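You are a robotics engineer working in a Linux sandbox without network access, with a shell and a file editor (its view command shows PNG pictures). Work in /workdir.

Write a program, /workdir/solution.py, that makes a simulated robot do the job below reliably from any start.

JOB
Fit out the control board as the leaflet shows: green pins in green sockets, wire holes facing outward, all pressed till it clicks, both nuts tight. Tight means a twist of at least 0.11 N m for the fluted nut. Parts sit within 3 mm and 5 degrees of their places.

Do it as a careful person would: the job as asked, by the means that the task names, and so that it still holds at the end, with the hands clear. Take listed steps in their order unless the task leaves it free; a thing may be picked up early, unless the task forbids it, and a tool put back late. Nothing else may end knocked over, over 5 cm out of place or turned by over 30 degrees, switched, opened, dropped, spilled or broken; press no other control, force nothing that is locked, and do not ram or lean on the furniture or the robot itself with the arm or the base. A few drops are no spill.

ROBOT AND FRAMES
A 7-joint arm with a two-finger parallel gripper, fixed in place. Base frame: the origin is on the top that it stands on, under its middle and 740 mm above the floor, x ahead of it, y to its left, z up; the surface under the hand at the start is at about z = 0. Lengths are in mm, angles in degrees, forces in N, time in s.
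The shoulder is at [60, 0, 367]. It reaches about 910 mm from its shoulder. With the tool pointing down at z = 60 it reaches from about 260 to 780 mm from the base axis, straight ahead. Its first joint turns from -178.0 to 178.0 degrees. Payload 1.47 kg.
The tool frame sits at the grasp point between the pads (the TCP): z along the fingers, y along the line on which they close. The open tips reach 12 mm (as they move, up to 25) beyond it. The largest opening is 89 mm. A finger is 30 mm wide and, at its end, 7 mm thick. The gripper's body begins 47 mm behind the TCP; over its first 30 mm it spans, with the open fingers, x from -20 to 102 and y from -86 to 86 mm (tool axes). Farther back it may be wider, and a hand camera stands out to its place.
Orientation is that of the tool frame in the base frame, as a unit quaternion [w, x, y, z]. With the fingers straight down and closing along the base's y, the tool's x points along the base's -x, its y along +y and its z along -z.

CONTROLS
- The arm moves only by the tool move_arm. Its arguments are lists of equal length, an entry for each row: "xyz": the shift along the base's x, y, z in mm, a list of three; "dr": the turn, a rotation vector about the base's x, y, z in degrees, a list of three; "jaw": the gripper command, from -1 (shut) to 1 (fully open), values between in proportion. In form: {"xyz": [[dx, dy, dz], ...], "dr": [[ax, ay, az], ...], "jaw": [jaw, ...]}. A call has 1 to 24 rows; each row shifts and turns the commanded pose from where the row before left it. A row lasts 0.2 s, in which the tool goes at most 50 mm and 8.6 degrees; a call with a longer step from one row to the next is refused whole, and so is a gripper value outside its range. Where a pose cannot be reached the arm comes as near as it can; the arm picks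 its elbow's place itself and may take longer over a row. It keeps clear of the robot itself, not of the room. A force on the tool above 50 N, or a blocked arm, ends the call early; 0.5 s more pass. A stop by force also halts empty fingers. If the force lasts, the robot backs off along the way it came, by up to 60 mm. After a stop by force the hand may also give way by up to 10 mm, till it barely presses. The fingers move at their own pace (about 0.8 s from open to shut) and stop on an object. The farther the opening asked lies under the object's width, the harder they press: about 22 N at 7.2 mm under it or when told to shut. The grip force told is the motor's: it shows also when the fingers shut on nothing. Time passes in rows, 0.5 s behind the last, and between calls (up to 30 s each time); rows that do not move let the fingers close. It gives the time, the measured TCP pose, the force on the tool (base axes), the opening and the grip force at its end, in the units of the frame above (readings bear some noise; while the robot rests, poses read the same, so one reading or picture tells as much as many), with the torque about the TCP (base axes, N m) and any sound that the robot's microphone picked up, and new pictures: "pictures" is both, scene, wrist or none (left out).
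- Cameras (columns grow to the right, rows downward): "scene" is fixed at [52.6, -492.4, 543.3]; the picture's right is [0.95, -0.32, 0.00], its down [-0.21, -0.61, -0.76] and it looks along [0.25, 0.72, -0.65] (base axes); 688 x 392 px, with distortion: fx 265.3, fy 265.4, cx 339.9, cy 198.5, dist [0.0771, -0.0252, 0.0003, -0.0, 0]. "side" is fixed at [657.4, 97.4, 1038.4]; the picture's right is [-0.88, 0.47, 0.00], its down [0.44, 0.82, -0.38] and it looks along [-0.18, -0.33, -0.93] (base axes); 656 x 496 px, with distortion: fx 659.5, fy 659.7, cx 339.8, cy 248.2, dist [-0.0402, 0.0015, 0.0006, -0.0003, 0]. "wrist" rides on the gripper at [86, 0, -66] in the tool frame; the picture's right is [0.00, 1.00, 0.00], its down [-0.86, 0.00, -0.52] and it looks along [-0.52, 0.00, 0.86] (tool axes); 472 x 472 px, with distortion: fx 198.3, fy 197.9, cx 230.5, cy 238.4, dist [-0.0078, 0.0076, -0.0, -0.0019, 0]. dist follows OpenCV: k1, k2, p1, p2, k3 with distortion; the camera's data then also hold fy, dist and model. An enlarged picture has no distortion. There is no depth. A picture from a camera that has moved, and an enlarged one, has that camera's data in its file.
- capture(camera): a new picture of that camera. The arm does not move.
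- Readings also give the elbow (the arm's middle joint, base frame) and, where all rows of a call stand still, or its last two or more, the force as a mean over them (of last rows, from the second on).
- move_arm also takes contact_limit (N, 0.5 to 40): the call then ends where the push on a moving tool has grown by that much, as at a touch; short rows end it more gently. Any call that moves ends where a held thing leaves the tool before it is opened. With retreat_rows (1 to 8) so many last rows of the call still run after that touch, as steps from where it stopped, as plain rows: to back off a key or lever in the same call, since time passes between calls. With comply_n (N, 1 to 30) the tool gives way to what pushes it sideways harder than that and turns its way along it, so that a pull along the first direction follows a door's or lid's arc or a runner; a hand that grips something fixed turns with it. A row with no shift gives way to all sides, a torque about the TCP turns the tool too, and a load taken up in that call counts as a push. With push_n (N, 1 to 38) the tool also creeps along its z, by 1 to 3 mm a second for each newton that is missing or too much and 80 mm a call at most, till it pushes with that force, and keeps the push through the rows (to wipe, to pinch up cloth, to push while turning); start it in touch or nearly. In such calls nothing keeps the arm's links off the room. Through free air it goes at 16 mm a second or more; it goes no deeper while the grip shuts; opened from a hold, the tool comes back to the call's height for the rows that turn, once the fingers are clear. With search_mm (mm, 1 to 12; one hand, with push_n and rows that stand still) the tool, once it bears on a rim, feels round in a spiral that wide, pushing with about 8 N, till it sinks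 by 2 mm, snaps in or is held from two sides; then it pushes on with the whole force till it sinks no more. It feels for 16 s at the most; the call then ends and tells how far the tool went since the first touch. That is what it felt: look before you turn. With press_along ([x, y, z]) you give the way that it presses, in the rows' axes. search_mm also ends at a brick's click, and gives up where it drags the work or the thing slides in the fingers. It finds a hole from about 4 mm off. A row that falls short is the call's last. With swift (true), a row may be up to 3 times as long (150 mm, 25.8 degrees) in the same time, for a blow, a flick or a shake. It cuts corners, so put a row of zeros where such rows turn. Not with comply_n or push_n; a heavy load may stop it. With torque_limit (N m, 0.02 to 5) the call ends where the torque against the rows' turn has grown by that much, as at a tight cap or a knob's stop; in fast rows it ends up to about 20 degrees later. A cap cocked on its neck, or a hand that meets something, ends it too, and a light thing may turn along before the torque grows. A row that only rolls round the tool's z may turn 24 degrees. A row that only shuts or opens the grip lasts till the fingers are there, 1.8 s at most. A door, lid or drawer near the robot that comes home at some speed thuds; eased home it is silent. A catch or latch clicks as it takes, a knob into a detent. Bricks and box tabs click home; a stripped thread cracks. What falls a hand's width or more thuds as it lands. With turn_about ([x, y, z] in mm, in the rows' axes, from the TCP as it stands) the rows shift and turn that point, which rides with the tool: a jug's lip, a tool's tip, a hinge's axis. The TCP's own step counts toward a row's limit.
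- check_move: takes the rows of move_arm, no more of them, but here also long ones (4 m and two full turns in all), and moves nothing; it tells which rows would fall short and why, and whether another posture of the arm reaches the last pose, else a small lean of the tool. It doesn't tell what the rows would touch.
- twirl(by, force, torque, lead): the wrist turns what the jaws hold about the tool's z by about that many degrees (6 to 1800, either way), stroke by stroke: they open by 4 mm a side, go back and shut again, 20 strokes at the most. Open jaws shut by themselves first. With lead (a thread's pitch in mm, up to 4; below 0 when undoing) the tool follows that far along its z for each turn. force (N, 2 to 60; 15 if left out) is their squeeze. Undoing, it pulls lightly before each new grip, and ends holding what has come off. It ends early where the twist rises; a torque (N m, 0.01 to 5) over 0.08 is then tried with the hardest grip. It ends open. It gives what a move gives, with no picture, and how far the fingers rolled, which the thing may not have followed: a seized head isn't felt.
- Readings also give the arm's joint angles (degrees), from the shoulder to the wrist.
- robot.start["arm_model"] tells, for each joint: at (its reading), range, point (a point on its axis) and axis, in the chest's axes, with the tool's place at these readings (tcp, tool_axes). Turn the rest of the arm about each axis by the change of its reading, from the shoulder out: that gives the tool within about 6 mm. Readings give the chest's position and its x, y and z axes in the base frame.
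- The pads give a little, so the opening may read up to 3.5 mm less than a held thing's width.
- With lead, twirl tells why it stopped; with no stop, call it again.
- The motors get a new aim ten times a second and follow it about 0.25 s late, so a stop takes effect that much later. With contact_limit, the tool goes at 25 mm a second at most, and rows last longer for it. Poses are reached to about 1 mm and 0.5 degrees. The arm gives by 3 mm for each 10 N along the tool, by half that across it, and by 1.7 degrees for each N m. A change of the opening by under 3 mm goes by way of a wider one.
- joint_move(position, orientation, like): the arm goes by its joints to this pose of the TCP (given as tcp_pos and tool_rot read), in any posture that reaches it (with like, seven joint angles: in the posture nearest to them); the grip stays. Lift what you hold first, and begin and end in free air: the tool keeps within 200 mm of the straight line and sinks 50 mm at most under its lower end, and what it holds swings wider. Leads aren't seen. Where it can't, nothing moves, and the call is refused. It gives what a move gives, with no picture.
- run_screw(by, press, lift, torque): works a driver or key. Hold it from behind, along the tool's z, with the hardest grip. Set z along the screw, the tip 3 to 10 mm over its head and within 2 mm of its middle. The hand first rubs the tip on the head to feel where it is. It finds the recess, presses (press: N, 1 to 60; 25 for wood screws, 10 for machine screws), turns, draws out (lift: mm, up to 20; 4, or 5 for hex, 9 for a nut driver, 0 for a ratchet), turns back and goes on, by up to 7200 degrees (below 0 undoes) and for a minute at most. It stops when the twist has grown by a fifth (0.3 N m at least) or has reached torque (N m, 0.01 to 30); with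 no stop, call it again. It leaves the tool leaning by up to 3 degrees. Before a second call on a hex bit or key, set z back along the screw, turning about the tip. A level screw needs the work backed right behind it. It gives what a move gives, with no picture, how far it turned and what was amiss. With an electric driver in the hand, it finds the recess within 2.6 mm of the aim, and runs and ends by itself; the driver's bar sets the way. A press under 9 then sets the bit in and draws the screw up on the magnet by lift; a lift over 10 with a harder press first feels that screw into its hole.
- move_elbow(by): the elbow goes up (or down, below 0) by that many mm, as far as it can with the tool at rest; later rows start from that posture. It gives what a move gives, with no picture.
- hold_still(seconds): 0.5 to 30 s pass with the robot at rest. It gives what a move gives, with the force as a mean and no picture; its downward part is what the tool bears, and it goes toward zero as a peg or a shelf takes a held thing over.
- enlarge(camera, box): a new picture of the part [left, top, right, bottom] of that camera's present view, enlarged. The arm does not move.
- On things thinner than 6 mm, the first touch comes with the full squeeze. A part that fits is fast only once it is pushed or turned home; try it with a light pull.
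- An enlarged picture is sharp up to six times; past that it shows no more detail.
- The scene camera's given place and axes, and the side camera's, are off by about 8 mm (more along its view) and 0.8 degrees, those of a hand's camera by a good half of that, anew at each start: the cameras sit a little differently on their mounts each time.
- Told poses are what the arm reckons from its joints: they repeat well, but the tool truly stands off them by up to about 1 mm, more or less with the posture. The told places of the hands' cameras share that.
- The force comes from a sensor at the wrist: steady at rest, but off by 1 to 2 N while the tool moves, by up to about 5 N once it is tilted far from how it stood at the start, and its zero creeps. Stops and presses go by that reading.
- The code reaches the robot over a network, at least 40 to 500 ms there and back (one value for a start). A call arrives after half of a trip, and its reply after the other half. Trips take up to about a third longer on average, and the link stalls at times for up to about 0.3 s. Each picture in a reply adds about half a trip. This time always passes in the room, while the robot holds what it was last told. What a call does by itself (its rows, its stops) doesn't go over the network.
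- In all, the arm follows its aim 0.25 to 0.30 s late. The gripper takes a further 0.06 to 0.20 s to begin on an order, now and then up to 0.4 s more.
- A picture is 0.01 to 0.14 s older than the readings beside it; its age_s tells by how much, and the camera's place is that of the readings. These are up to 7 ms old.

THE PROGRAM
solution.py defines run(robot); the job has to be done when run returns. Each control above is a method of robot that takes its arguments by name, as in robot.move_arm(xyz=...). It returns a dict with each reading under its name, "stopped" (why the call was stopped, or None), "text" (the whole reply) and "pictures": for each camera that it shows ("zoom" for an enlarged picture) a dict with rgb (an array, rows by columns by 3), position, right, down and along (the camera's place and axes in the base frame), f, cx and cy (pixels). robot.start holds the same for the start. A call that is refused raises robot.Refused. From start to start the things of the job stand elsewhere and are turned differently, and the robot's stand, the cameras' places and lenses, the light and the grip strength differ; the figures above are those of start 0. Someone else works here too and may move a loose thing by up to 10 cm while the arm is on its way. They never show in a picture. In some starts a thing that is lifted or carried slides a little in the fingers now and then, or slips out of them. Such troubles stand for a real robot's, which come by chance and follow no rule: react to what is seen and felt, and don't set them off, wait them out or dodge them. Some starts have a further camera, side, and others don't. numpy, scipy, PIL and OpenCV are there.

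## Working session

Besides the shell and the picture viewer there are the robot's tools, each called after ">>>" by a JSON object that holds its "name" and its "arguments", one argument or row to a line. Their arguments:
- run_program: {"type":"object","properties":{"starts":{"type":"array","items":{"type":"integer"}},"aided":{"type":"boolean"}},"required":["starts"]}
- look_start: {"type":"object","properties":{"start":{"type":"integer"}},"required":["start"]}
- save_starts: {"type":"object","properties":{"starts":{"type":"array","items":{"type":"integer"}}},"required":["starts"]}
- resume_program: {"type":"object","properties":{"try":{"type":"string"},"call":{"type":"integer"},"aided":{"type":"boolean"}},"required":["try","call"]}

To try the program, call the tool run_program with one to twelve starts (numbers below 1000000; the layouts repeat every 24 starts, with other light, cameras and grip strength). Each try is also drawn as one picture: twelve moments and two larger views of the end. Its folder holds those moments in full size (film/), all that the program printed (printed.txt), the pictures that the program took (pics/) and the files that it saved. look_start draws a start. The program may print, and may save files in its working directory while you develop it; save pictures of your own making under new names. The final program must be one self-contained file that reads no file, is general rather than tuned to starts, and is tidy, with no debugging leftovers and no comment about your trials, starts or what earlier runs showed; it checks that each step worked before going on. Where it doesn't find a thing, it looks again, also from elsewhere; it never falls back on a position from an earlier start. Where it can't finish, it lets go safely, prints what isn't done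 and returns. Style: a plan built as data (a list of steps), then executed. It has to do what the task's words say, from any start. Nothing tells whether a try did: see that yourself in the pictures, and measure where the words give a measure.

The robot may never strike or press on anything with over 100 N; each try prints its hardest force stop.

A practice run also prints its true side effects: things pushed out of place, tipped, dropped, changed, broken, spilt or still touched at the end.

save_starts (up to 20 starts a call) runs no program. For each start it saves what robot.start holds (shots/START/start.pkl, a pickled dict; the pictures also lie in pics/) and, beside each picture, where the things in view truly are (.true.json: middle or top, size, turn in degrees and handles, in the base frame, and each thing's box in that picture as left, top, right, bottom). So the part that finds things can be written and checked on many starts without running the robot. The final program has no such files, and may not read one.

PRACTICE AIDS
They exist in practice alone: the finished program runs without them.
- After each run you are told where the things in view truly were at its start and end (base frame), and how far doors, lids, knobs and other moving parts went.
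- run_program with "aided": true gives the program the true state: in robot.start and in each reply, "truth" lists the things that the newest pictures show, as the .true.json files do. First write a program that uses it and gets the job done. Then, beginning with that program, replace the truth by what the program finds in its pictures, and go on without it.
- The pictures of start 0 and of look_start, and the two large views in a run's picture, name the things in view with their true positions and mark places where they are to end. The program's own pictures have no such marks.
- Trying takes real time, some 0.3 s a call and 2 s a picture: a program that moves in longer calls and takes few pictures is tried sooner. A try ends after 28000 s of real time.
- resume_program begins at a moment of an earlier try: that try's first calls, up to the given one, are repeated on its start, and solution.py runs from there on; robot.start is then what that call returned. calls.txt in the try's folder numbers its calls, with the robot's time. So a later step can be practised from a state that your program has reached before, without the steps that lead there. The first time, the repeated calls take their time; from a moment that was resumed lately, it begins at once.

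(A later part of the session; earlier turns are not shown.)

```bash
cd /workdir && cat src/d_find.py src/d_vision.py src/f_eye.py
```

```text
def agreement(body, pose, view, others=()):
    """How well the picture's colours bear out the body at this pose, and over what area in mm²."""
    corners = view.project(apply(pose, body.points))
    low, high = np.maximum(corners.min(0), 0), np.minimum(corners.max(0), view.size - 1)
    if (high - low < 4).any():
        return -1.0, 0.0
    step = (high - low).max() / 64
    pixels = np.mgrid[low[0]:high[0]:step, low[1]:high[1]:step].reshape(2, -1).T
    depth, colour, _, index = cast([(body, pose)] + list(others), view, pixels)
    own = index == 0
    if own.sum() < 20:
        return -1.0, 0.0
    evidence = colour_evidence(view.sample(pixels[None, own])[0])
    return evidence[np.arange(own.sum()), colour[own]].mean(), ((step * depth[own] / view.f) ** 2).sum()


def slide_by_colour(body, poses, view, within):
    """Slides each pose over the bench to where the colours suit it best; the best come first."""
    middle = apply(poses[0], body.middle)
    scale = view.f / view.depth(middle)
    cells, spare = 20, int(np.ceil(within / body.radius * 18))
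    step, centre = body.radius * scale / 18, view.project(middle)
    wide = centre + step * np.mgrid[-cells - spare:cells + spare + 1, -cells - spare:cells + spare + 1].T
    evidence = colour_evidence(view.sample(wide, step / 2)) * view.shows(wide, 0)[..., None]
    window = wide[spare:-spare, spare:-spare].reshape(-1, 2)
    ranked = []
    for pose in poses:
        _, colour, _, index = cast([(body, pose)], view, window)
        score = np.zeros((2 * spare + 1,) * 2, np.float32)
        for k in np.unique(colour[index == 0]):
            stencil = (colour == k).astype(np.float32).reshape(2 * cells + 1, -1)
            score += cv2.matchTemplate(np.ascontiguousarray(evidence[..., k]), stencil, cv2.TM_CCORR)
        _, best, _, place = cv2.minMaxLoc(score)
        ends = view.on_level(centre + step * np.array([[spare, spare], place]) - step * spare, middle[2])
        ranked.append((best, shift(*(ends[1] - ends[0])) @ pose))
    return [pose for _, pose in sorted(ranked, key=lambda entry: -entry[0])]


class Sighting(namedtuple("Sighting", "pose quality agreement area")):
    """A fitted pose, with how well the edges and the colours bear it out."""

    def merit(self):
        return self.quality + 0.3 * self.agreement

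    def is_convincing(self):
        return self.merit() > 0.6 and self.agreement > 0.12


def sight(body, pose, view, leeway, others=(), slack=2.5, axes=None):
    """Fits a body whose edges are expected within so many mm, and rates the result."""
    reach = int(np.clip(slack * view.f / view.depth(apply(pose, body.middle)), 5, 60))
    reaches = [r for r in (reach, reach // 2, reach // 4) if r > 4] + [4]
    fit = fit_pose(body, pose, view, leeway, others, reaches, axes)
    return Sighting(fit.pose, fit.quality, *agreement(body, fit.pose, view, others))


def search(body, rests, view, near, within, others=(), sag=0.5):
    """Finds a body that lies in one of its resting poses, turned any way, near a place on the bench."""
    spot = np.r_[near[:2], 0]
    trials = [shift(*spot) @ turn(z=yaw) @ rest for rest in rests for yaw in range(0, 360, 15)]
    leads = []
    for pose in slide_by_colour(body, trials, view, within):
        if len(leads) < 2 + len(rests) and all(norm(six_of(inv(lead) @ pose)[3:]) > 25 for lead in leads):
            leads.append(pose)
    sightings = []
    for lead in leads:
        finer = [turned_about(apply(lead, body.middle), z=angle) @ lead for angle in (-9, -6, -3, 0, 3, 6, 9)]
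        pose = slide_by_colour(body, finer, view, body.radius / 6)[0]
        sightings.append(sight(body, pose, view, [5, 5, sag, 0.5, 0.5, 8], others, body.radius / 25 + 1.5))
    return max(sightings, key=lambda s: max(s.agreement, 0) * s.area * (0.3 + s.quality))


Marks = namedtuple("Marks", "points normals")


def edge_marks(body, pose, view, fingers, tool):
    """Those edges of a held body that show clearly and well away from the fingers, in the tool's frame."""
    edges = visible_edges(body, pose, [(fingers, tool)], view)
    found, strength = edge_peaks(edge_response(view, edges, 6), np.zeros(len(edges.points)), 3.0)
    pixels, depth = edges.pixels + found[:, None] * edges.normals, view.depth(apply(pose, edges.points))
    clear = np.all([cast([(body, pose), (fingers, tool)], view, pixels + [aside, 0])[3] != 1 for aside in (-7, 7)], axis=0)
    points = apply(inv(tool), view.camera[:3, 3] + view.rays(pixels) * depth[:, None])
    return Marks(points[clear & (strength > 0.5)], edges.normals[clear & (strength > 0.5)])


def slide_of(marks, view, tool):
    """The motion between the pads that lays the marks best on the picture's edges, and how much better than none."""
    middle, logs = marks.points.mean(0), np.log(view.image) @ SHADE_BLIND.astype(np.float32)
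    ray = (middle - apply(inv(tool), view.camera[:3, 3])) * [1, 0, 1]
    ways = np.array([np.cross(ray, [0, 1, 0]), ray]) / norm(ray)

    def merits(image, pitch, shifts):
        pixels = view.project(apply(tool, apply(turned_about(middle, y=pitch), marks.points) + (shifts @ ways)[:, None]))
        sides = [cv2.remap(image, (pixels + k * marks.normals).astype(np.float32), None, cv2.INTER_LINEAR, borderMode=cv2.BORDER_REPLICATE)
                 for k in (-6, -2, 2, 6)]
        steps = norm(np.diff(sides, axis=0), axis=-1)
        peaks = np.maximum(steps[1] - 0.25 * (steps[0] + steps[2]), 0)
        return (peaks / (peaks + 0.08)).mean(1) - 0.006 * norm(shifts * [1, 2], axis=1) - 0.002 * abs(pitch)

    best = np.zeros(3)
    for blur, strides, counts in ((2.0, [0.3, 1.5, 2.0], [24, 4, 14]), (1.0, [0.08, 0.3, 0.5], [6, 6, 5])):
        image = cv2.GaussianBlur(logs, (0, 0), blur)
        across, along, pitches = [at + stride * np.arange(-count, count + 1) for at, stride, count in zip(best, strides, counts)]
        shifts = np.array(list(product(across, along)))
        table = np.array([merits(image, pitch, shifts) for pitch in pitches])
        row, column = np.unravel_index(table.argmax(), table.shape)
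        best = np.r_[shifts[column], pitches[row]]
    return shift(*best[:2] @ ways) @ turned_about(middle, y=best[2]), table.max() - merits(image, 0, np.zeros((1, 2)))[0]


# ---------------------------------------------------------------- pictures

class View:
    """A picture with its pinhole camera; colours are relative to the bench top."""

    def __init__(self, picture, camera, bench):
        self.camera, self.f, self.centre = camera, picture["f"], np.array([picture["cx"], picture["cy"]])
        self.image = cv2.GaussianBlur(picture["rgb"].astype(np.float32), (0, 0), 0.7) / bench.astype(np.float32) + 0.05
        self.size, self.bench = np.array(self.image.shape[1::-1]), bench

    def moved(self, change):
        view = copy(self)
        view.camera = self.camera @ change
        return view

    def project(self, points):
        local = apply(inv(self.camera), points)
        return self.f * local[..., :2] / np.maximum(local[..., 2:], 1.0) + self.centre

    def rays(self, pixels):
        return np.c_[(pixels - self.centre) / self.f, np.ones(len(pixels))] @ self.camera[:3, :3].T

    def on_level(self, pixels, height):
        rays = self.rays(pixels)
        return self.camera[:3, 3] + rays * (height - self.camera[2, 3]) / np.minimum(rays[:, 2:], -1e-3)

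    def depth(self, points):
        return apply(inv(self.camera), points)[..., 2]

    def shows(self, pixels, margin=2):
        return ((pixels >= margin) & (pixels <= self.size - 1 - margin)).all(-1)

    def lookup(self, mask, pixels):
        columns, rows = np.moveaxis(np.clip(np.rint(pixels), 0, self.size - 1).astype(int), -1, 0)
        return mask[rows, columns]

    def sample(self, pixels, blur=0.0):
        pixels = pixels.astype(np.float32)
        image = cv2.GaussianBlur(self.image, (0, 0), blur) if blur > 0.6 else self.image
        return cv2.remap(image, pixels[..., 0], pixels[..., 1], cv2.INTER_LINEAR, borderMode=cv2.BORDER_REPLICATE)


def cast(scene, view, pixels):
    """Depth, colour, normal and index of what a scene of (body, pose) shows at the pixels."""
    count = len(pixels)
    depth, colour, normal, index = np.full(count, np.inf), np.zeros(count, int), np.tile(UP, (count, 1)), np.full(count, -1)
    world = view.rays(pixels)
    for k, (body, pose) in enumerate(scene):
        origin, rays = apply(inv(pose), view.camera[:3, 3]), world @ pose[:3, :3]
        offsets = body.centres - origin
        near = (offsets @ rays.T / norm(rays, axis=1)) ** 2 > ((offsets ** 2).sum(1) - body.radii ** 2)[:, None]
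        for solid, mask in zip(body.solids, near):
            which = np.flatnonzero(mask)
            if len(which):
                reach, facing = solid.hit(origin, rays[which])
                front = reach < depth[which]
                which = which[front]
                depth[which], colour[which], index[which] = reach[front], solid.colour, k
                normal[which] = facing[front] @ pose[:3, :3].T
    return depth, colour, normal, index


Edges = namedtuple("Edges", "segment part points pixels normals contrast")
SHADE_BLIND = np.eye(3) - 0.6 / 3


def visible_edges(body, pose, others, view, step=4.0):
    """Points along the body's visible edges, and the change of colour expected across each."""
    ends = view.project(apply(pose, body.ends))
    along = ends[:, 1] - ends[:, 0]
    length = norm(along, axis=1)
    counts = np.where(length > 1.5, np.clip(np.round(length / step), 1, 200), 0).astype(int)
    segment = np.repeat(np.arange(len(counts)), counts)
    part = (np.arange(len(segment)) - (np.cumsum(counts) - counts)[segment] + 0.5) / counts[segment]
    points = body.ends[segment, 0] + part[:, None] * (body.ends[segment, 1] - body.ends[segment, 0])
    pixels = view.project(apply(pose, points))
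    normals = along[segment] @ [[0, 1], [-1, 0]] / length[segment, None]
    edges = [a[view.shows(pixels, 4)] for a in (segment, part, points, pixels, normals)]
    points, pixels, normals = edges[2:]
    probes = np.concatenate([pixels + k * normals for k in (0, -0.4, 0.4, -2.0, 2.0)])
    depth, colour, facing, _ = [a.reshape(5, len(pixels), *a.shape[1:]) for a in cast([(body, pose)] + others, view, probes)]
    bent = (facing[1] * facing[2]).sum(1) < 0.5
    keep = (depth[0] > view.depth(apply(pose, points)) - 0.3) & ((colour[1] != colour[2]) | bent)
    keep &= (colour[3] == colour[1]) & (colour[4] == colour[2])
    keep &= ((facing[3] * facing[1]).sum(1) > 0.5) & ((facing[4] * facing[2]).sum(1) > 0.5) | (colour[1] != colour[2])
    contrast = (COLOUR_MEANS[colour[2]] - COLOUR_MEANS[colour[1]]) @ SHADE_BLIND
    return Edges(*[a[keep] for a in edges], contrast[keep])


def edge_response(view, edges, reach):
    """How much each place on the edges' normals looks like the expected edge."""
    offsets = np.arange(-reach - 3, reach + 4)
    line = edges.pixels[:, None] + offsets[:, None] * edges.normals[:, None]
    tangent = (edges.normals @ [[0, 1], [-1, 0]])[:, None]
    profile = sum(view.sample(line + k * tangent) for k in (-1.2, 0, 1.2)) / 3
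    change = (profile[:, 4:-2] - profile[:, 2:-4]) / ((profile[:, 6:] + profile[:, :-6] + profile[:, 3:-3]) / 3) @ SHADE_BLIND
    size = norm(edges.contrast, axis=1)
    aligned = (change * edges.contrast[:, None]).sum(2) / np.maximum(size, 1e-6)[:, None]
    return np.maximum(np.where(size[:, None] > 0.25, aligned, 0.7 * norm(change, axis=2)), 0)


def edge_peaks(response, expected, spread):
    """The offset and the weight of the best peak near the expected offset on each line."""
    reach = response.shape[1] // 2
    left, mid, right = response[:, :-2], response[:, 1:-1], response[:, 2:]
    place = np.arange(1 - reach, reach) + 0.5 * (left - right) / np.minimum(left - 2 * mid + right, -1e-6)
    strength = np.where((mid >= left) & (mid > right), mid ** 2 / (mid ** 2 + 0.07 ** 2), 0)
    best = (strength * np.sqrt(mid) * np.exp(-0.5 * ((place - expected[:, None]) / spread) ** 2)).argmax(1)
    rows = np.arange(len(best))
    return np.clip(place[rows, best], -reach, reach), strength[rows, best]


def coarse_change(response, slope, leeway):
    """The motion that lays most edges on peaks, tried out along the ways that show most in the picture."""
    reach, rows = response.shape[1] // 2, np.arange(len(response))[:, None]
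    strength = cv2.GaussianBlur((response / (response + 0.15)).astype(np.float32), (2 * reach + 1, 1), reach / 12)
    strength = np.pad(strength - strength.mean(1, keepdims=True), ((0, 0), (1, 1)))
    _, sizes, ways = np.linalg.svd(slope * leeway, full_matrices=False)
    spans = np.minimum(2.0, 0.6 * reach * np.sqrt(len(slope)) / np.maximum(sizes, 1e-9))
    change, grid = np.zeros(6), np.linspace(-1, 1, 21)
    for pair, part in (([0, 1], 1.0), ([2, 3], 0.6), ([0, 1], 0.5), ([2, 3], 0.3)):
        trials = change + np.array(list(product(grid, grid))) @ (part * spans[pair, None] * ways[pair] * leeway)
        offsets = np.clip(np.rint(slope @ trials.T).astype(int) + reach + 1, 0, 2 * reach + 2)
        change = trials[(strength[rows, offsets].mean(0) - 0.005 * ((trials / leeway) ** 2).sum(1)).argmax()]
    return change


Fit = namedtuple("Fit", "pose quality information")


def fit_pose(body, pose, view, leeway, others=(), reaches=(12, 6, 4), axes=None):
    """Moves a body till its edges lie on the picture's.

    leeway: how far it may shift along and turn about the given axes (the base's if left out).
    """
    frame = np.eye(4)
    frame[:3, :3] = np.eye(3) if axes is None else axes[:3, :3]
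    frame[:3, 3] = apply(pose, body.middle)
    local, moved, prior = inv(frame) @ pose, np.zeros(6), np.diag(np.array(leeway, float) ** -2)
    for reach in reaches:
        pose = frame @ motion(moved) @ local
        edges = visible_edges(body, pose, list(others), view)
        if len(edges.points) < 12:
            return Fit(pose, 0.0, np.zeros((6, 6)))
        response = edge_response(view, edges, reach)
        nudged = [view.project(apply(frame @ motion(moved + 0.01 * unit) @ local, edges.points)) for unit in np.eye(6)]
        slope = np.stack([((p - edges.pixels) * edges.normals).sum(1) / 0.01 for p in nudged], 1)
        change = coarse_change(response, slope, np.array(leeway, float)) if reach > 5 else np.zeros(6)
        for spread in np.geomspace(max(3.0, reach / 3), max(1.5, reach / 6), 6):
            found, strength = edge_peaks(response, slope @ change, spread)
            weight = strength / (1 + (2.5 * (found - slope @ change) / spread) ** 2) ** 2
            information = 0.15 * (slope.T * weight) @ slope
            change = np.linalg.solve(information + prior, 0.15 * (slope.T * weight) @ found - prior @ moved)
        moved = moved + change
    tolerance = max(1.0, 0.22 * view.f / view.depth(frame[:3, 3]))
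    quality = np.mean(strength * np.exp(-0.5 * ((found - slope @ change) / tolerance) ** 2))
    return Fit(frame @ motion(moved) @ local, quality, information)


# ---------------------------------------------------------------- the hand camera

BOARD = board_body()


class Eye:
    """The hand camera, with the error of its mount as far as that has been measured."""

    def __init__(self, robot, arm):
        self.robot, self.arm, self.lens = robot, arm, robot.start["pictures"]["wrist"]
        self.mount, self.error, self.bench = inv(arm.pose) @ pose_of_camera(self.lens), np.eye(4), BENCH
        self.width = len(self.lens["rgb"])

    def camera(self, tool):
        return tool @ self.mount @ self.error

    def enlarge(self, centre, half):
        half = np.clip(half, self.width / 12, self.width / 2 - 1)
        centre = np.clip(centre, half, self.width - half)
        reply = self.robot.enlarge(camera="wrist", box=np.r_[centre - half, centre + half].tolist())
        picture = reply["pictures"]["zoom"]
        self.arm.pose = pose_of_camera(picture) @ inv(self.mount)
        return View(picture, pose_of_camera(picture) @ self.error, self.bench)

    def whole_view(self):
        return self.enlarge(np.full(2, self.width / 2), self.width)

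    def hand_mask(self, view):
        mask = np.zeros(view.size[::-1], np.uint8)
        for low, high in hand_boxes(self.arm.opening - 4, self.arm.opening + 4)[:-4]:
            corners = view.project(apply(self.arm.pose, list(product(*zip(low, high)))))
            cv2.fillConvexPoly(mask, cv2.convexHull(corners.astype(np.int32)), 1)
        return cv2.dilate(mask, np.ones((15, 15))) > 0

    def look(self, point, radius):
        """An enlarged picture of what lies within a radius of a point."""
        x, y, depth = apply(inv(self.camera(self.arm.pose)), point)
        scale = self.lens["f"] / max(depth, 20.0)
        return self.enlarge(np.array([self.lens["cx"] + scale * x, self.lens["cy"] + scale * y]), scale * radius)


def solve_mount(sightings, board):
    """The camera's error and the board's pose that best explain sightings of the board and of the fingers.

    A sighting holds the camera as told, the camera as used, the body, its fit, and its pose if that is known.
    """
    def misfits(unknowns):
        terms = [unknowns / [6, 6, 8, 0.6, 0.6, 0.6, 30, 30, 0.7, 0.1, 0.1, 10]]
        for told, used, body, fit, known in sightings:
            due = used @ inv(told @ motion(unknowns[:6])) @ (board @ motion(unknowns[6:]) if known is None else known)
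            misfit = np.r_[apply(due, body.middle) - apply(fit.pose, body.middle), six_of(due @ inv(fit.pose))[3:]]
            play = np.repeat([0.35, 0.08] if known is None else [0.15, 0.2], 3)
            spread = inv(fit.information + 1e-6 * np.eye(6)) + np.diag(play ** 2)
            terms.append(np.linalg.solve(np.linalg.cholesky(spread), misfit))
        return np.concatenate(terms)

    best = least_squares(misfits, np.zeros(12), loss="soft_l1").x
    return motion(best[:6]), board @ motion(best[6:])
```

```bash
cd /workdir && cat src/e_arm.py src/g_kinds.py
```

```text
# ---------------------------------------------------------------- the arm

def pose_of_reading(reading):
    w, x, y, z = reading["tool_rot"]
    pose = shift(*reading["tcp_pos"])
    pose[:3, :3] = Rotation.from_quat([x, y, z, w]).as_matrix()
    return pose


def pose_of_camera(picture):
    pose = shift(*picture["position"])
    pose[:3, :3] = Rotation.from_matrix(np.c_[picture["right"], picture["down"], picture["along"]]).as_matrix()
    return pose


def jaw_for(opening):
    return float(np.clip(2 * opening / FULL_OPENING - 1, -1, 1))


class Kinematics:
    """The arm's joints, after the model that the robot gives of itself."""

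    def __init__(self, start):
        model, chest = start["arm_model"], np.array(start["chest position"])
        self.at, self.range = np.array(model["at"]), np.array(model["range"])
        self.points, self.axes = np.array(model["point"]) + chest, np.array(model["axis"])
        self.tool = shift(*(model["tcp"] + chest))
        self.tool[:3, :3] = Rotation.from_matrix(np.transpose(model["tool_axes"])).as_matrix()
        self.foot = self.points[0] * [1, 1, 0]

    def forward(self, joints):
        """The tool's pose, and a point on each joint's axis and its direction."""
        turns = Rotation.from_rotvec(self.axes * (joints - self.at)[:, None], degrees=True).as_matrix()
        pose, points, axes = np.eye(4), [], []
        for rotation, point, axis in zip(turns, self.points, self.axes):
            points.append(apply(pose, point))
            axes.append(pose[:3, :3] @ axis)
            pose[:3, 3] += pose[:3, :3] @ (point - rotation @ point)
            pose[:3, :3] = pose[:3, :3] @ rotation
        return pose @ self.tool, np.array(points), np.array(axes)

    def refine(self, goal, joints, margin=6.0):
        """Joint angles near the given ones that put the tool at the goal, or None."""
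        low, high = self.range[:, 0] + margin, self.range[:, 1] - margin
        low[3] = 14.0
        for _ in range(40):
            pose, points, axes = self.forward(joints)
            error = np.r_[goal[:3, 3] - pose[:3, 3], 4 * six_of(goal @ inv(pose))[3:]]
            if norm(error) < 0.3:
                return joints
            slope = np.r_[np.radians(np.cross(axes, pose[:3, 3] - points)).T, 4 * axes.T]
            for _ in range(2):
                change = slope.T @ np.linalg.solve(slope @ slope.T + 0.02 * np.eye(6), error)
                slope = slope * ~((joints <= low) & (change < 0) | (joints >= high) & (change > 0))
            joints = np.clip(joints + change * min(1, 25 / max(np.abs(change).max(), 1e-9)), low, high)
        return None

    def solve(self, goal):
        """An elbow-up posture for the goal, or None."""
        wrist = apply(goal, [0, 0, -247]) - self.foot
        if norm(wrist - self.points[0] * UP) > 730:
            return None
        swing = heading(wrist)
        bend = np.interp(norm(wrist[:2]), [200, 500, 720], [160, 120, 50])
        for roll, pitch in ((0, 45), (0, -45), (80, 45), (-80, 45)):
            joints = np.array([swing, (150 - bend) * 0.6 + 10, 0, bend, roll, pitch, 0.0])
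            local = inv(self.forward(joints)[0]) @ goal
            joints[6] = np.clip(heading(local[:2, 0] + [local[1, 1], -local[0, 1]]), -165, 165)
            joints = self.refine(goal, joints)
            if joints is not None and abs(joints[2]) < 70 and joints[5] > -35:
                return joints
        return None


class Trouble(Exception):
    """Something went wrong in a step; it may be tried again."""


class Arm:
    """The arm and its gripper, with their latest readings.

    clicked: a part was heard to click home. pops: where the fingers were when a part was heard to come loose.
    """

    def __init__(self, robot):
        self.robot, self.kinematics = robot, Kinematics(robot.start)
        self.jaw, self.clicked, self.pops = jaw_for(robot.start["gripper_width"]), False, []
        self.note(robot.start)

    def note(self, reading):
        heard = reading.get("heard", "")
        if "pop" in heard:
            self.pops.append(apply(self.pose, fingers_body(self.opening).outline))
        if "pop" in heard or "snap" in heard:
            self.clicked = heard.rfind("snap") > heard.rfind("pop")
        self.reading, self.pose, self.opening = reading, pose_of_reading(reading), reading["gripper_width"]
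        self.joints = np.array(reading["joint angles"])
        return reading

    def rows(self, shifts, turns, **options):
        return self.note(self.robot.move_arm(xyz=np.array(shifts, float).tolist(), dr=np.array(turns, float).tolist(),
                                             jaw=[self.jaw] * len(shifts), **options))

    def wait(self, count=1, **options):
        return self.rows(np.zeros((count, 3)), np.zeros((count, 3)), **options)

    def grip(self, opening):
        self.jaw = jaw_for(opening)
        self.wait()

    def follow(self, poses, **options):
        """Goes through the poses, one in each row; tells why it was stopped, if it was."""
        steps = [np.r_[b[:3, 3] - a[:3, 3], six_of(b @ inv(a))[3:]] for a, b in zip([self.pose] + poses, poses)]
        for done in range(0, len(steps), 23):
            rows = np.array(steps[done:done + 23] + [np.zeros(6)])
            if self.rows(rows[:, :3], rows[:, 3:], **options)["stopped"]:
                return self.reading["stopped"]
        return None

    def move(self, goal, pace=30.0, **options):
        """Goes straight to the goal at so many mm a row; tells why it was stopped, if it was."""
        way, spin = goal[:3, 3] - self.pose[:3, 3], six_of(goal @ inv(self.pose))[3:]
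        parts = np.linspace(0, 1, int(max(norm(way) / pace, norm(spin) / 6)) + 2)[1:]
        return self.follow([shift(*part * way) @ turned_about(self.pose[:3, 3], *part * spin) @ self.pose for part in parts], **options)

    def twirl(self, angle, torque, lead):
        """Turns what is between the fingers, and leaves them open; True if the twist rose to the torque."""
        stopped = self.note(self.robot.twirl(by=angle, force=15, torque=torque, lead=lead))["stopped"]
        self.jaw = jaw_for(self.opening)
        if stopped and "torque asked for" not in stopped:
            raise Trouble(f"the turning was stopped: {stopped}")
        return bool(stopped)

    def swing(self, joints, goal, splits=2):
        """Goes by the joints, in shorter legs if need be, or else leads the tool along the way that it would take by them."""
        x, y, z, w = Rotation.from_matrix(goal[:3, :3]).as_quat()
        try:
            self.note(self.robot.joint_move(position=goal[:3, 3].tolist(), orientation=[w, x, y, z], like=joints.tolist()))
            stopped = self.reading["stopped"] or self.wait()["stopped"]
        except self.robot.Refused:
            if splits:
                midway = (self.joints + joints) / 2
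                self.swing(midway, self.kinematics.forward(midway)[0], splits - 1)
                return self.swing(joints, goal, splits - 1)
            postures = np.linspace(self.joints, joints, int(np.abs(joints - self.joints).sum() / 6) + 3)[1:]
            stopped = self.follow([self.kinematics.forward(posture)[0] for posture in postures])
        if stopped or norm((goal - self.pose)[:3, 3]) > 10:
            raise Trouble(f"the arm did not get there: {stopped}")


# ---------------------------------------------------------------- kinds of part, and how they can be held

BENCH_TOP = 0.5
FINGER_PLAY = 7.0
SIDE_STEPS = np.arange(-20.0, 21.0)

# Two opposite faces: the turn of their normal from the part's y, their distance and their extent,
# the slope of the normal, and the steps in which the hand's pitch about it is tried.
Pinch = namedtuple("Pinch", "angle width breadth bottom top slope stride", defaults=[0, 15])
# The deepest useful pose of the tool in the part's frame, the face's square millimetres in the tool's
# x and z, and the room that the part itself leaves the hand.
Grip = namedtuple("Grip", "tool width boxes face room")


def room_ahead(tool, boxes, points, floor, steps=SIDE_STEPS, behind=0.0):
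    """How far the hand may go along its z (below 0: must draw back), for each step along its x.

    points: x, y, z and the margin to keep from each. behind: so much of the way there must be free too.
    """
    up = tool[2, :3]
    height = (np.where(up > 0, boxes[:, 0], boxes[:, 1]) @ up).min() + tool[2, 3] - floor
    room = (height + steps * up[0]) / max(-up[2], 0.05)
    local = np.c_[apply(inv(tool), points[:, :3]), points[:, 3]]
    x, y, z, margin = local[(np.abs(local[:, :3] - [25, 0, -160]) < [130, 115, 205]).all(1)].T
    for low, high in boxes:
        near = (y + margin > low[1]) & (y - margin < high[1]) & (z + margin > low[2] - behind) & (z - margin < high[2])
        if near.any():
            inside = np.abs(x[near, None] - steps - (low[0] + high[0]) / 2) < (high[0] - low[0]) / 2 + margin[near, None]
            room = np.minimum(room, np.where(inside, (z - margin - high[2])[near, None], np.inf).min(0))
    return room


def with_margin(points, margin):
    return np.c_[points, np.full(len(points), margin)]


def grips_at(body, pinch):
    across, along = np.arange(0.5 - pinch.breadth / 2, pinch.breadth / 2), np.arange(pinch.top - 0.5, pinch.bottom, -1)
    frame = shift(z=along.mean()) @ turn(z=pinch.angle) @ turn(x=pinch.slope)
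    face = apply(frame, [(x, 0, z) for x in across for z in along - along.mean()])
    boxes, grips = hand_boxes(pinch.width, pinch.width + FINGER_PLAY), []
    for pitch in range(-180, 180, pinch.stride):
        tool = frame @ turn(y=pitch) @ TOOL_DOWN
        depths = apply(inv(tool), face)[:, 2]
        tool = tool @ shift(z=min(depths.max() + 4, depths.min() + 18) - tip_reach(pinch.width))
        room = room_ahead(tool, boxes, with_margin(body.outline, 0.7), -1e6)
        grips.append(Grip(tool, pinch.width, boxes, apply(inv(tool), face)[:, ::2], np.minimum(room, 0)))
    return grips


def resting_poses(body, symmetries):
    """The different ways in which a body can lie on the bench, the most upright first."""
    weight = np.average(body.centres, axis=0, weights=[solid.volume for solid in body.solids])
    planes = np.unique(ConvexHull(body.points).equations.round(4) + 0.0, axis=0)
    normals, heights = planes[:, :3], -(planes[:, :3] @ weight + planes[:, 3])
    nudged = [normals @ turn(*nudge)[:3, :3] for nudge in np.r_[6 * np.eye(3), -6 * np.eye(3)]]
    steady = np.all([(tilted @ normals.T / heights).argmax(1) == np.arange(len(planes)) for tilted in nudged], axis=0)
    downs = []
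    for down in sorted(normals[steady], key=lambda n: (n[2], -abs(n[0]))):
        if all(angle_between(down, alike[:3, :3] @ other) > 17 for other in downs for alike in symmetries):
            downs.append(down)
    poses = []
    for down in downs:
        pose = turn(y=180 - angle_between(down, UP)) @ turn(z=-heading(down))
        poses.append(shift(*-apply(pose, weight)[:2], BENCH_TOP - apply(pose, body.points)[:, 2].min()) @ pose)
    return poses


class Kind:
    """A kind of part.

    folds: how often a turn repeats it. lean: how far the hand may lean when fitting it. firm: the mm² that
    the pads should hold then. perches: it is too flat to be taken firmly from the bench, and is first laid on a terminal block.
    """

    def __init__(self, name, body, colours, pinches, folds=1, lean=30, two_ended=False, firm=26, perches=False):
        self.name, self.body, self.colours, self.lean = name, body, [COLOUR_NAMES.index(c) for c in colours], lean
        self.firm, self.perches = firm, perches
        self.symmetries = [turn(z=360 * k / folds) for k in range(folds)]
        angles = sorted({(360 * k // folds + half) % 360 for k in range(folds) for half in (0, 180)})
        self.grips = [g for pinch in pinches for a in angles for g in grips_at(body, pinch._replace(angle=pinch.angle + a))]
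        if two_ended:
            self.symmetries += [alike @ turned_about(body.middle, y=180) for alike in self.symmetries]
        self.rests = resting_poses(body, self.symmetries)


DRIVER_PINCHES = [Pinch(0, 13.9, 9, 10.2, 22), Pinch(90, 8.9, 14, 10.2, 22), Pinch(0, 20.4, 16, 8.2, 10.2), Pinch(90, 16.7, 20, 8.2, 10.2)]
TERMINAL_PINCHES = [Pinch(0, 11.9, 14, 8.5, 22.5), Pinch(90, 15.4, 11, 8.5, 22.5)]
FUSE_PINCHES = [Pinch(0, 18.8, 5, 7, 19, stride=10), Pinch(0, 19, 5, 5, 14, slope=90)] + [Pinch(0, 25, 5, 6, 13, slope=a) for a in (-48, 48)]
AXIS_DRIVER = Kind("axis driver", driver_body("purple"), ["purple"], DRIVER_PINCHES)
EXTRUDER_DRIVER = Kind("extruder driver", driver_body("red"), ["red"], DRIVER_PINCHES)
GREEN_TERMINAL = Kind("green terminal block", terminal_body("green"), ["green"], TERMINAL_PINCHES)
ORANGE_TERMINAL = Kind("orange terminal block", terminal_body("orange"), ["orange"], TERMINAL_PINCHES)
BLUE_FUSE = Kind("blue fuse", fuse_body("blue"), ["blue"], FUSE_PINCHES, folds=2, firm=35, perches=True)
RED_FUSE = Kind("red fuse", fuse_body("red"), ["red"], FUSE_PINCHES, folds=2, firm=35, perches=True)
RADIO = Kind("radio module", radio_body(), ["white", "metal"], [Pinch(0, 24.9, 16, 8.2, 10.2), Pinch(90, 16.6, 20, 7.2, 10.2)])
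SPACER = Kind("spacer", spacer_body(), ["yellow"], [Pinch(0, 14, 5, 0, 31.6)], folds=12, two_ended=True)
BRACKET = Kind("fan bracket", bracket_body(), ["lime"], [Pinch(0, 45.8, 20, 0, 8)], folds=2, lean=15)
NUT = Kind("fluted nut", nut_body(), ["black"], [Pinch(0, 20.7, 6, 0, 11)], folds=10, lean=0)
FAN = Kind("fan", fan_body(), ["black", "yellow"], [Pinch(0, 40, 20, 0, 10)], folds=4, lean=15)
```

```bash
cd /workdir && cat src/h_room.py
```

```text
# ---------------------------------------------------------------- what stands on the bench, and ways past it

LIFT, DRAW_BACK = 20.0, 70.0
LEAST_AREA = 11


def is_within(body, pose, points, margin):
    local = apply(inv(pose), points)
    return ((local > body.low - margin) & (local < body.high + margin)).all(1)


class Thing:
    """A loose part and its pose; also how often it has been tried to make it fast there, and whether it has clicked."""

    def __init__(self, kind, pose, has_clicked=False):
        self.kind, self.pose, self.tries, self.has_clicked = kind, pose, 0, has_clicked

    def middle(self):
        return apply(self.pose, self.kind.body.middle)


class Room:
    """All that is known to take up space: the board, the parts, tall furniture and low clutter."""

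    def __init__(self, kinematics):
        self.kinematics, self.board, self.loose, self.fitted = kinematics, None, [], []
        self.clutter, self.bare = np.zeros((0, 3)), np.zeros((0, 3))
        self.set_tall(np.zeros((0, 3)))

    def set_tall(self, points):
        column = [apply(turn(z=a), [55, 0, z]) + self.kinematics.foot for a in range(0, 360, 20) for z in range(120, 440, 20)]
        self.tall = np.r_[points, column]
        self.tall_tree = KDTree(self.tall)

    def is_on_board(self, thing):
        return is_within(BOARD, self.board, [thing.middle() * [1, 1, 0]], 3)[0]

    def move_board(self, pose):
        for thing in filter(self.is_on_board, self.loose):
            thing.pose = pose @ inv(self.board) @ thing.pose
        self.board = pose

    def board_scene(self):
        return [] if self.board is None else [(BOARD, self.board)] + [(step.kind.body, self.board @ step.seat) for step in self.fitted]

    def scene(self, without=None):
        return self.board_scene() + [(thing.kind.body, thing.pose) for thing in self.loose if thing is not without]

    def obstacles(self, without=None):
        fixed = [with_margin(apply(pose, body.outline), 0.8) for body, pose in self.board_scene()]
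        loose = [with_margin(apply(t.pose, t.kind.body.outline), 2.5) for t in self.loose if t is not without]
        return np.concatenate(fixed + loose + [with_margin(self.clutter, 1.5), with_margin(self.tall, 11)])

    def spare_spots(self, without=None):
        """A few roomy places within easy reach, where a part can be set down."""
        reach = norm((self.bare - self.kinematics.foot)[:, :2], axis=1)
        places = self.bare[(reach > 380) & (reach < 590)]
        if not len(places):
            return []
        space = KDTree(self.obstacles(without)[:, :2]).query(places[:, :2])[0]
        merit = np.minimum(space, 90) - 0.05 * norm(places - self.board[:3, 3], axis=1)
        spots = []
        for k in np.argsort(-merit):
            if space[k] > 35 and len(spots) < 3 and all(norm(places[k] - spot) > 70 for spot in spots):
                spots.append(places[k] * [1, 1, 0])
        return spots

    def perches(self, kind):
        """The tops of the fitted terminal blocks, if this kind of part is laid on them."""
        return [self.board @ step.seat @ shift(z=step.kind.body.high[2] - BENCH_TOP) for step in self.fitted
                if kind.perches and step.kind in (GREEN_TERMINAL, ORANGE_TERMINAL)]

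    def is_in_view(self, place, tool):
        return self.tall_tree.query(np.linspace(place, apply(tool, CAMERA_PLACE), 25))[0].min() > 13

    def clearance(self, joints):
        """By how many mm the arm's links keep farther off the bench, tall things and its own column than they must."""
        points = self.kinematics.forward(joints)[1]
        links = np.concatenate([np.linspace(points[a], points[b], 8) for a, b in ((3, 4), (5, 6))])
        wrist = points[4] - self.kinematics.foot
        return min(links[:, 2].min() - 75, self.tall_tree.query(links)[0].min() - 68, max(norm(wrist[:2]) - 185, wrist[2] - 450))

    def posture(self, *tools, spare=0.0):
        """Joint angles for the last pose, if the arm reaches all of them in turn and stays clear."""
        joints = None
        for tool in tools:
            joints = self.kinematics.solve(tool) if joints is None else self.kinematics.refine(tool, joints)
            if joints is None or self.clearance(joints) < spare:
                return None
        return joints

    def way_is_clear(self, start, end, boxes, points, extra):
        """Whether hand and arm stay clear while the joints turn evenly; midway by an extra margin."""
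        ends = np.array([self.kinematics.forward(joints)[0][:3, 3] for joints in (start, end)])
        least = min(self.clearance(start), 0) - 2
        for joints in np.linspace(start, end, int(np.abs(end - start).max() / 3) + 3)[1:-1]:
            tool = self.kinematics.forward(joints)[0]
            margin = min(extra, 0.2 * norm(ends - tool[:3, 3], axis=1).min()) - 0.5
            if room_ahead(tool, boxes, points + [0, 0, 0, margin], 15, np.zeros(1))[0] < 0 or self.clearance(joints) < least:
                return False
        return True


def hover_over(tool):
    return shift(z=LIFT) @ tool @ shift(z=-DRAW_BACK)


def is_like(tool, others):
    return any(norm((tool - other)[:3, 3]) < 25 and np.trace(tool[:3, :3].T @ other[:3, :3]) > 2.9 for other in others)


class Stand:
    """A pose that a part has or is to have, with the cost of each grip that is possible there."""

    def __init__(self, kind, pose, floor, lean, points, foot, onward=None):
        self.kind, self.pose, self.floor, self.onward, self.rooms = kind, pose, floor, onward, {}
        self.points = points[norm(points[:, :3] - pose[:3, 3], axis=1) < 420]
        tools = pose @ np.array([grip.tool for grip in kind.grips])
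        leans = np.degrees(np.arccos(np.clip(-tools[:, 2, 2], -1, 1)))
        outward = (pose[:3, 3] - foot)[:2] / norm((pose[:3, 3] - foot)[:2])
        costs = 0.6 * (leans / 30) ** 2 + 0.15 * (1 + tools[:, :2, 1] @ [outward[1], -outward[0]])
        self.costs = {k: costs[k] for k in np.flatnonzero((leans < lean + 4) & (np.abs(tools[:, 2, 1]) < 0.3))}

    def room(self, k):
        if k not in self.rooms:
            grip = self.kind.grips[k]
            self.rooms[k] = room_ahead(self.pose @ grip.tool, grip.boxes, self.points, self.floor + 0.6, behind=DRAW_BACK)
        return self.rooms[k]


# Carrying a part from where it is to a goal: the tool's pose in the part's frame, and the area held.
Carry = namedtuple("Carry", "cost tool width area goal")


def firmest_hold(grip, room):
    """The step along x and the depth at which the pads hold most of the face, and that area."""
    pad_end = np.maximum(room, -40) + tip_reach(grip.width) - 1.4
    inside = np.minimum(15 - np.abs(grip.face[:, :1] - SIDE_STEPS), pad_end - grip.face[:, 1:])
    areas = np.clip(inside + 0.5, 0, 1).sum(0)
    best = (areas * (1 - 0.004 * np.abs(SIDE_STEPS))).argmax()
    return grip.tool @ shift(SIDE_STEPS[best], 0, room[best]), areas[best]


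class Planner:
    """Chooses how to take a part to its seat: in one go, or setting it down on the way.

    firm: the mm² that the pads are to hold at the seat. shunned: poses of the tool that are not to be used.
    """

    def __init__(self, room, thing, seat, firm, shunned):
        self.room, self.kind, self.firm, self.shunned = room, thing.kind, firm, shunned
        self.points, self.spots, self.stages = room.obstacles(thing), room.spare_spots(thing), {}
        self.start = self.stand(thing.pose)
        self.seats = [self.stand(room.board @ seat @ alike, self.kind.lean) for alike in self.kind.symmetries]

    def stand(self, pose, lean=70, onward=None):
        floor = min(apply(pose, self.kind.body.points)[:, 2].min(), self.room.board[2, 3] + PCB_TOP)
        return Stand(self.kind, pose, floor, lean, self.points, self.room.kinematics.foot, onward)

    def best_carry(self, start, goals, least):
        pairs = sorted((cost + goal.costs[k], n, k) for n, goal in enumerate(goals) for k, cost in start.costs.items() if k in goal.costs)
        best, limit, hopeless = None, np.inf, set()
        for cost, n, k in pairs:
            grip, goal = self.kind.grips[k], goals[n]
            if cost + 25 / len(grip.face) >= limit or k in hopeless:
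                continue
            room = np.minimum(grip.room, start.room(k))
            if firmest_hold(grip, room)[1] < least:
                hopeless.add(k)
                continue
            tool, area = firmest_hold(grip, np.minimum(room, goal.room(k)))
            if area < least or cost + 25 / area >= limit:
                continue
            if not self.works(start, tool):
                hopeless.add(k)
            elif self.works(goal, tool) and (goal.onward is None or goal.onward(goal)):
                best = Carry(cost + 25 / area, tool, grip.width, area, goal)
                limit = best.cost - 0.1
        return best

    def works(self, stand, grip):
        tool, middle = stand.pose @ grip, apply(stand.pose, self.kind.body.middle)
        return (not is_like(tool, self.shunned) and all(self.room.is_in_view(middle, pose) for pose in (tool, hover_over(tool)))
                and self.room.posture(shift(z=-3) @ tool, hover_over(tool), spare=7) is not None)

    def stage(self, level):
        """Stands on the terminal blocks (level 0), or at the spare spots in one way of lying each.

        Each tells whether the part gets on from there by way of lower levels.
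        """
        if level not in self.stages:
            places = [shift(*spot) for spot in self.spots] if level else self.room.perches(self.kind)
            onward = cache(lambda stand: self.next_carry(stand, level) is not None)
            self.stages[level] = [self.stand(place @ turn(z=yaw) @ self.kind.rests[max(level - 1, 0)], onward=onward)
                                  for place in places for yaw in range(0, 360, 30 if level else 180)]
        return self.stages[level]

    def next_carry(self, start, levels):
        carry = self.best_carry(start, self.seats, self.firm)
        for level in range(levels):
            carry = carry or self.best_carry(start, self.stage(level), LEAST_AREA)
        return carry

    def first_carry(self):
        down = self.start.pose[2, :3]
        gaps = [min(angle_between(down, alike[:3, :3] @ rest[2, :3]) for alike in self.kind.symmetries) for rest in self.kind.rests]
        return self.next_carry(self.start, int(np.argmin(gaps)) + 2)
```

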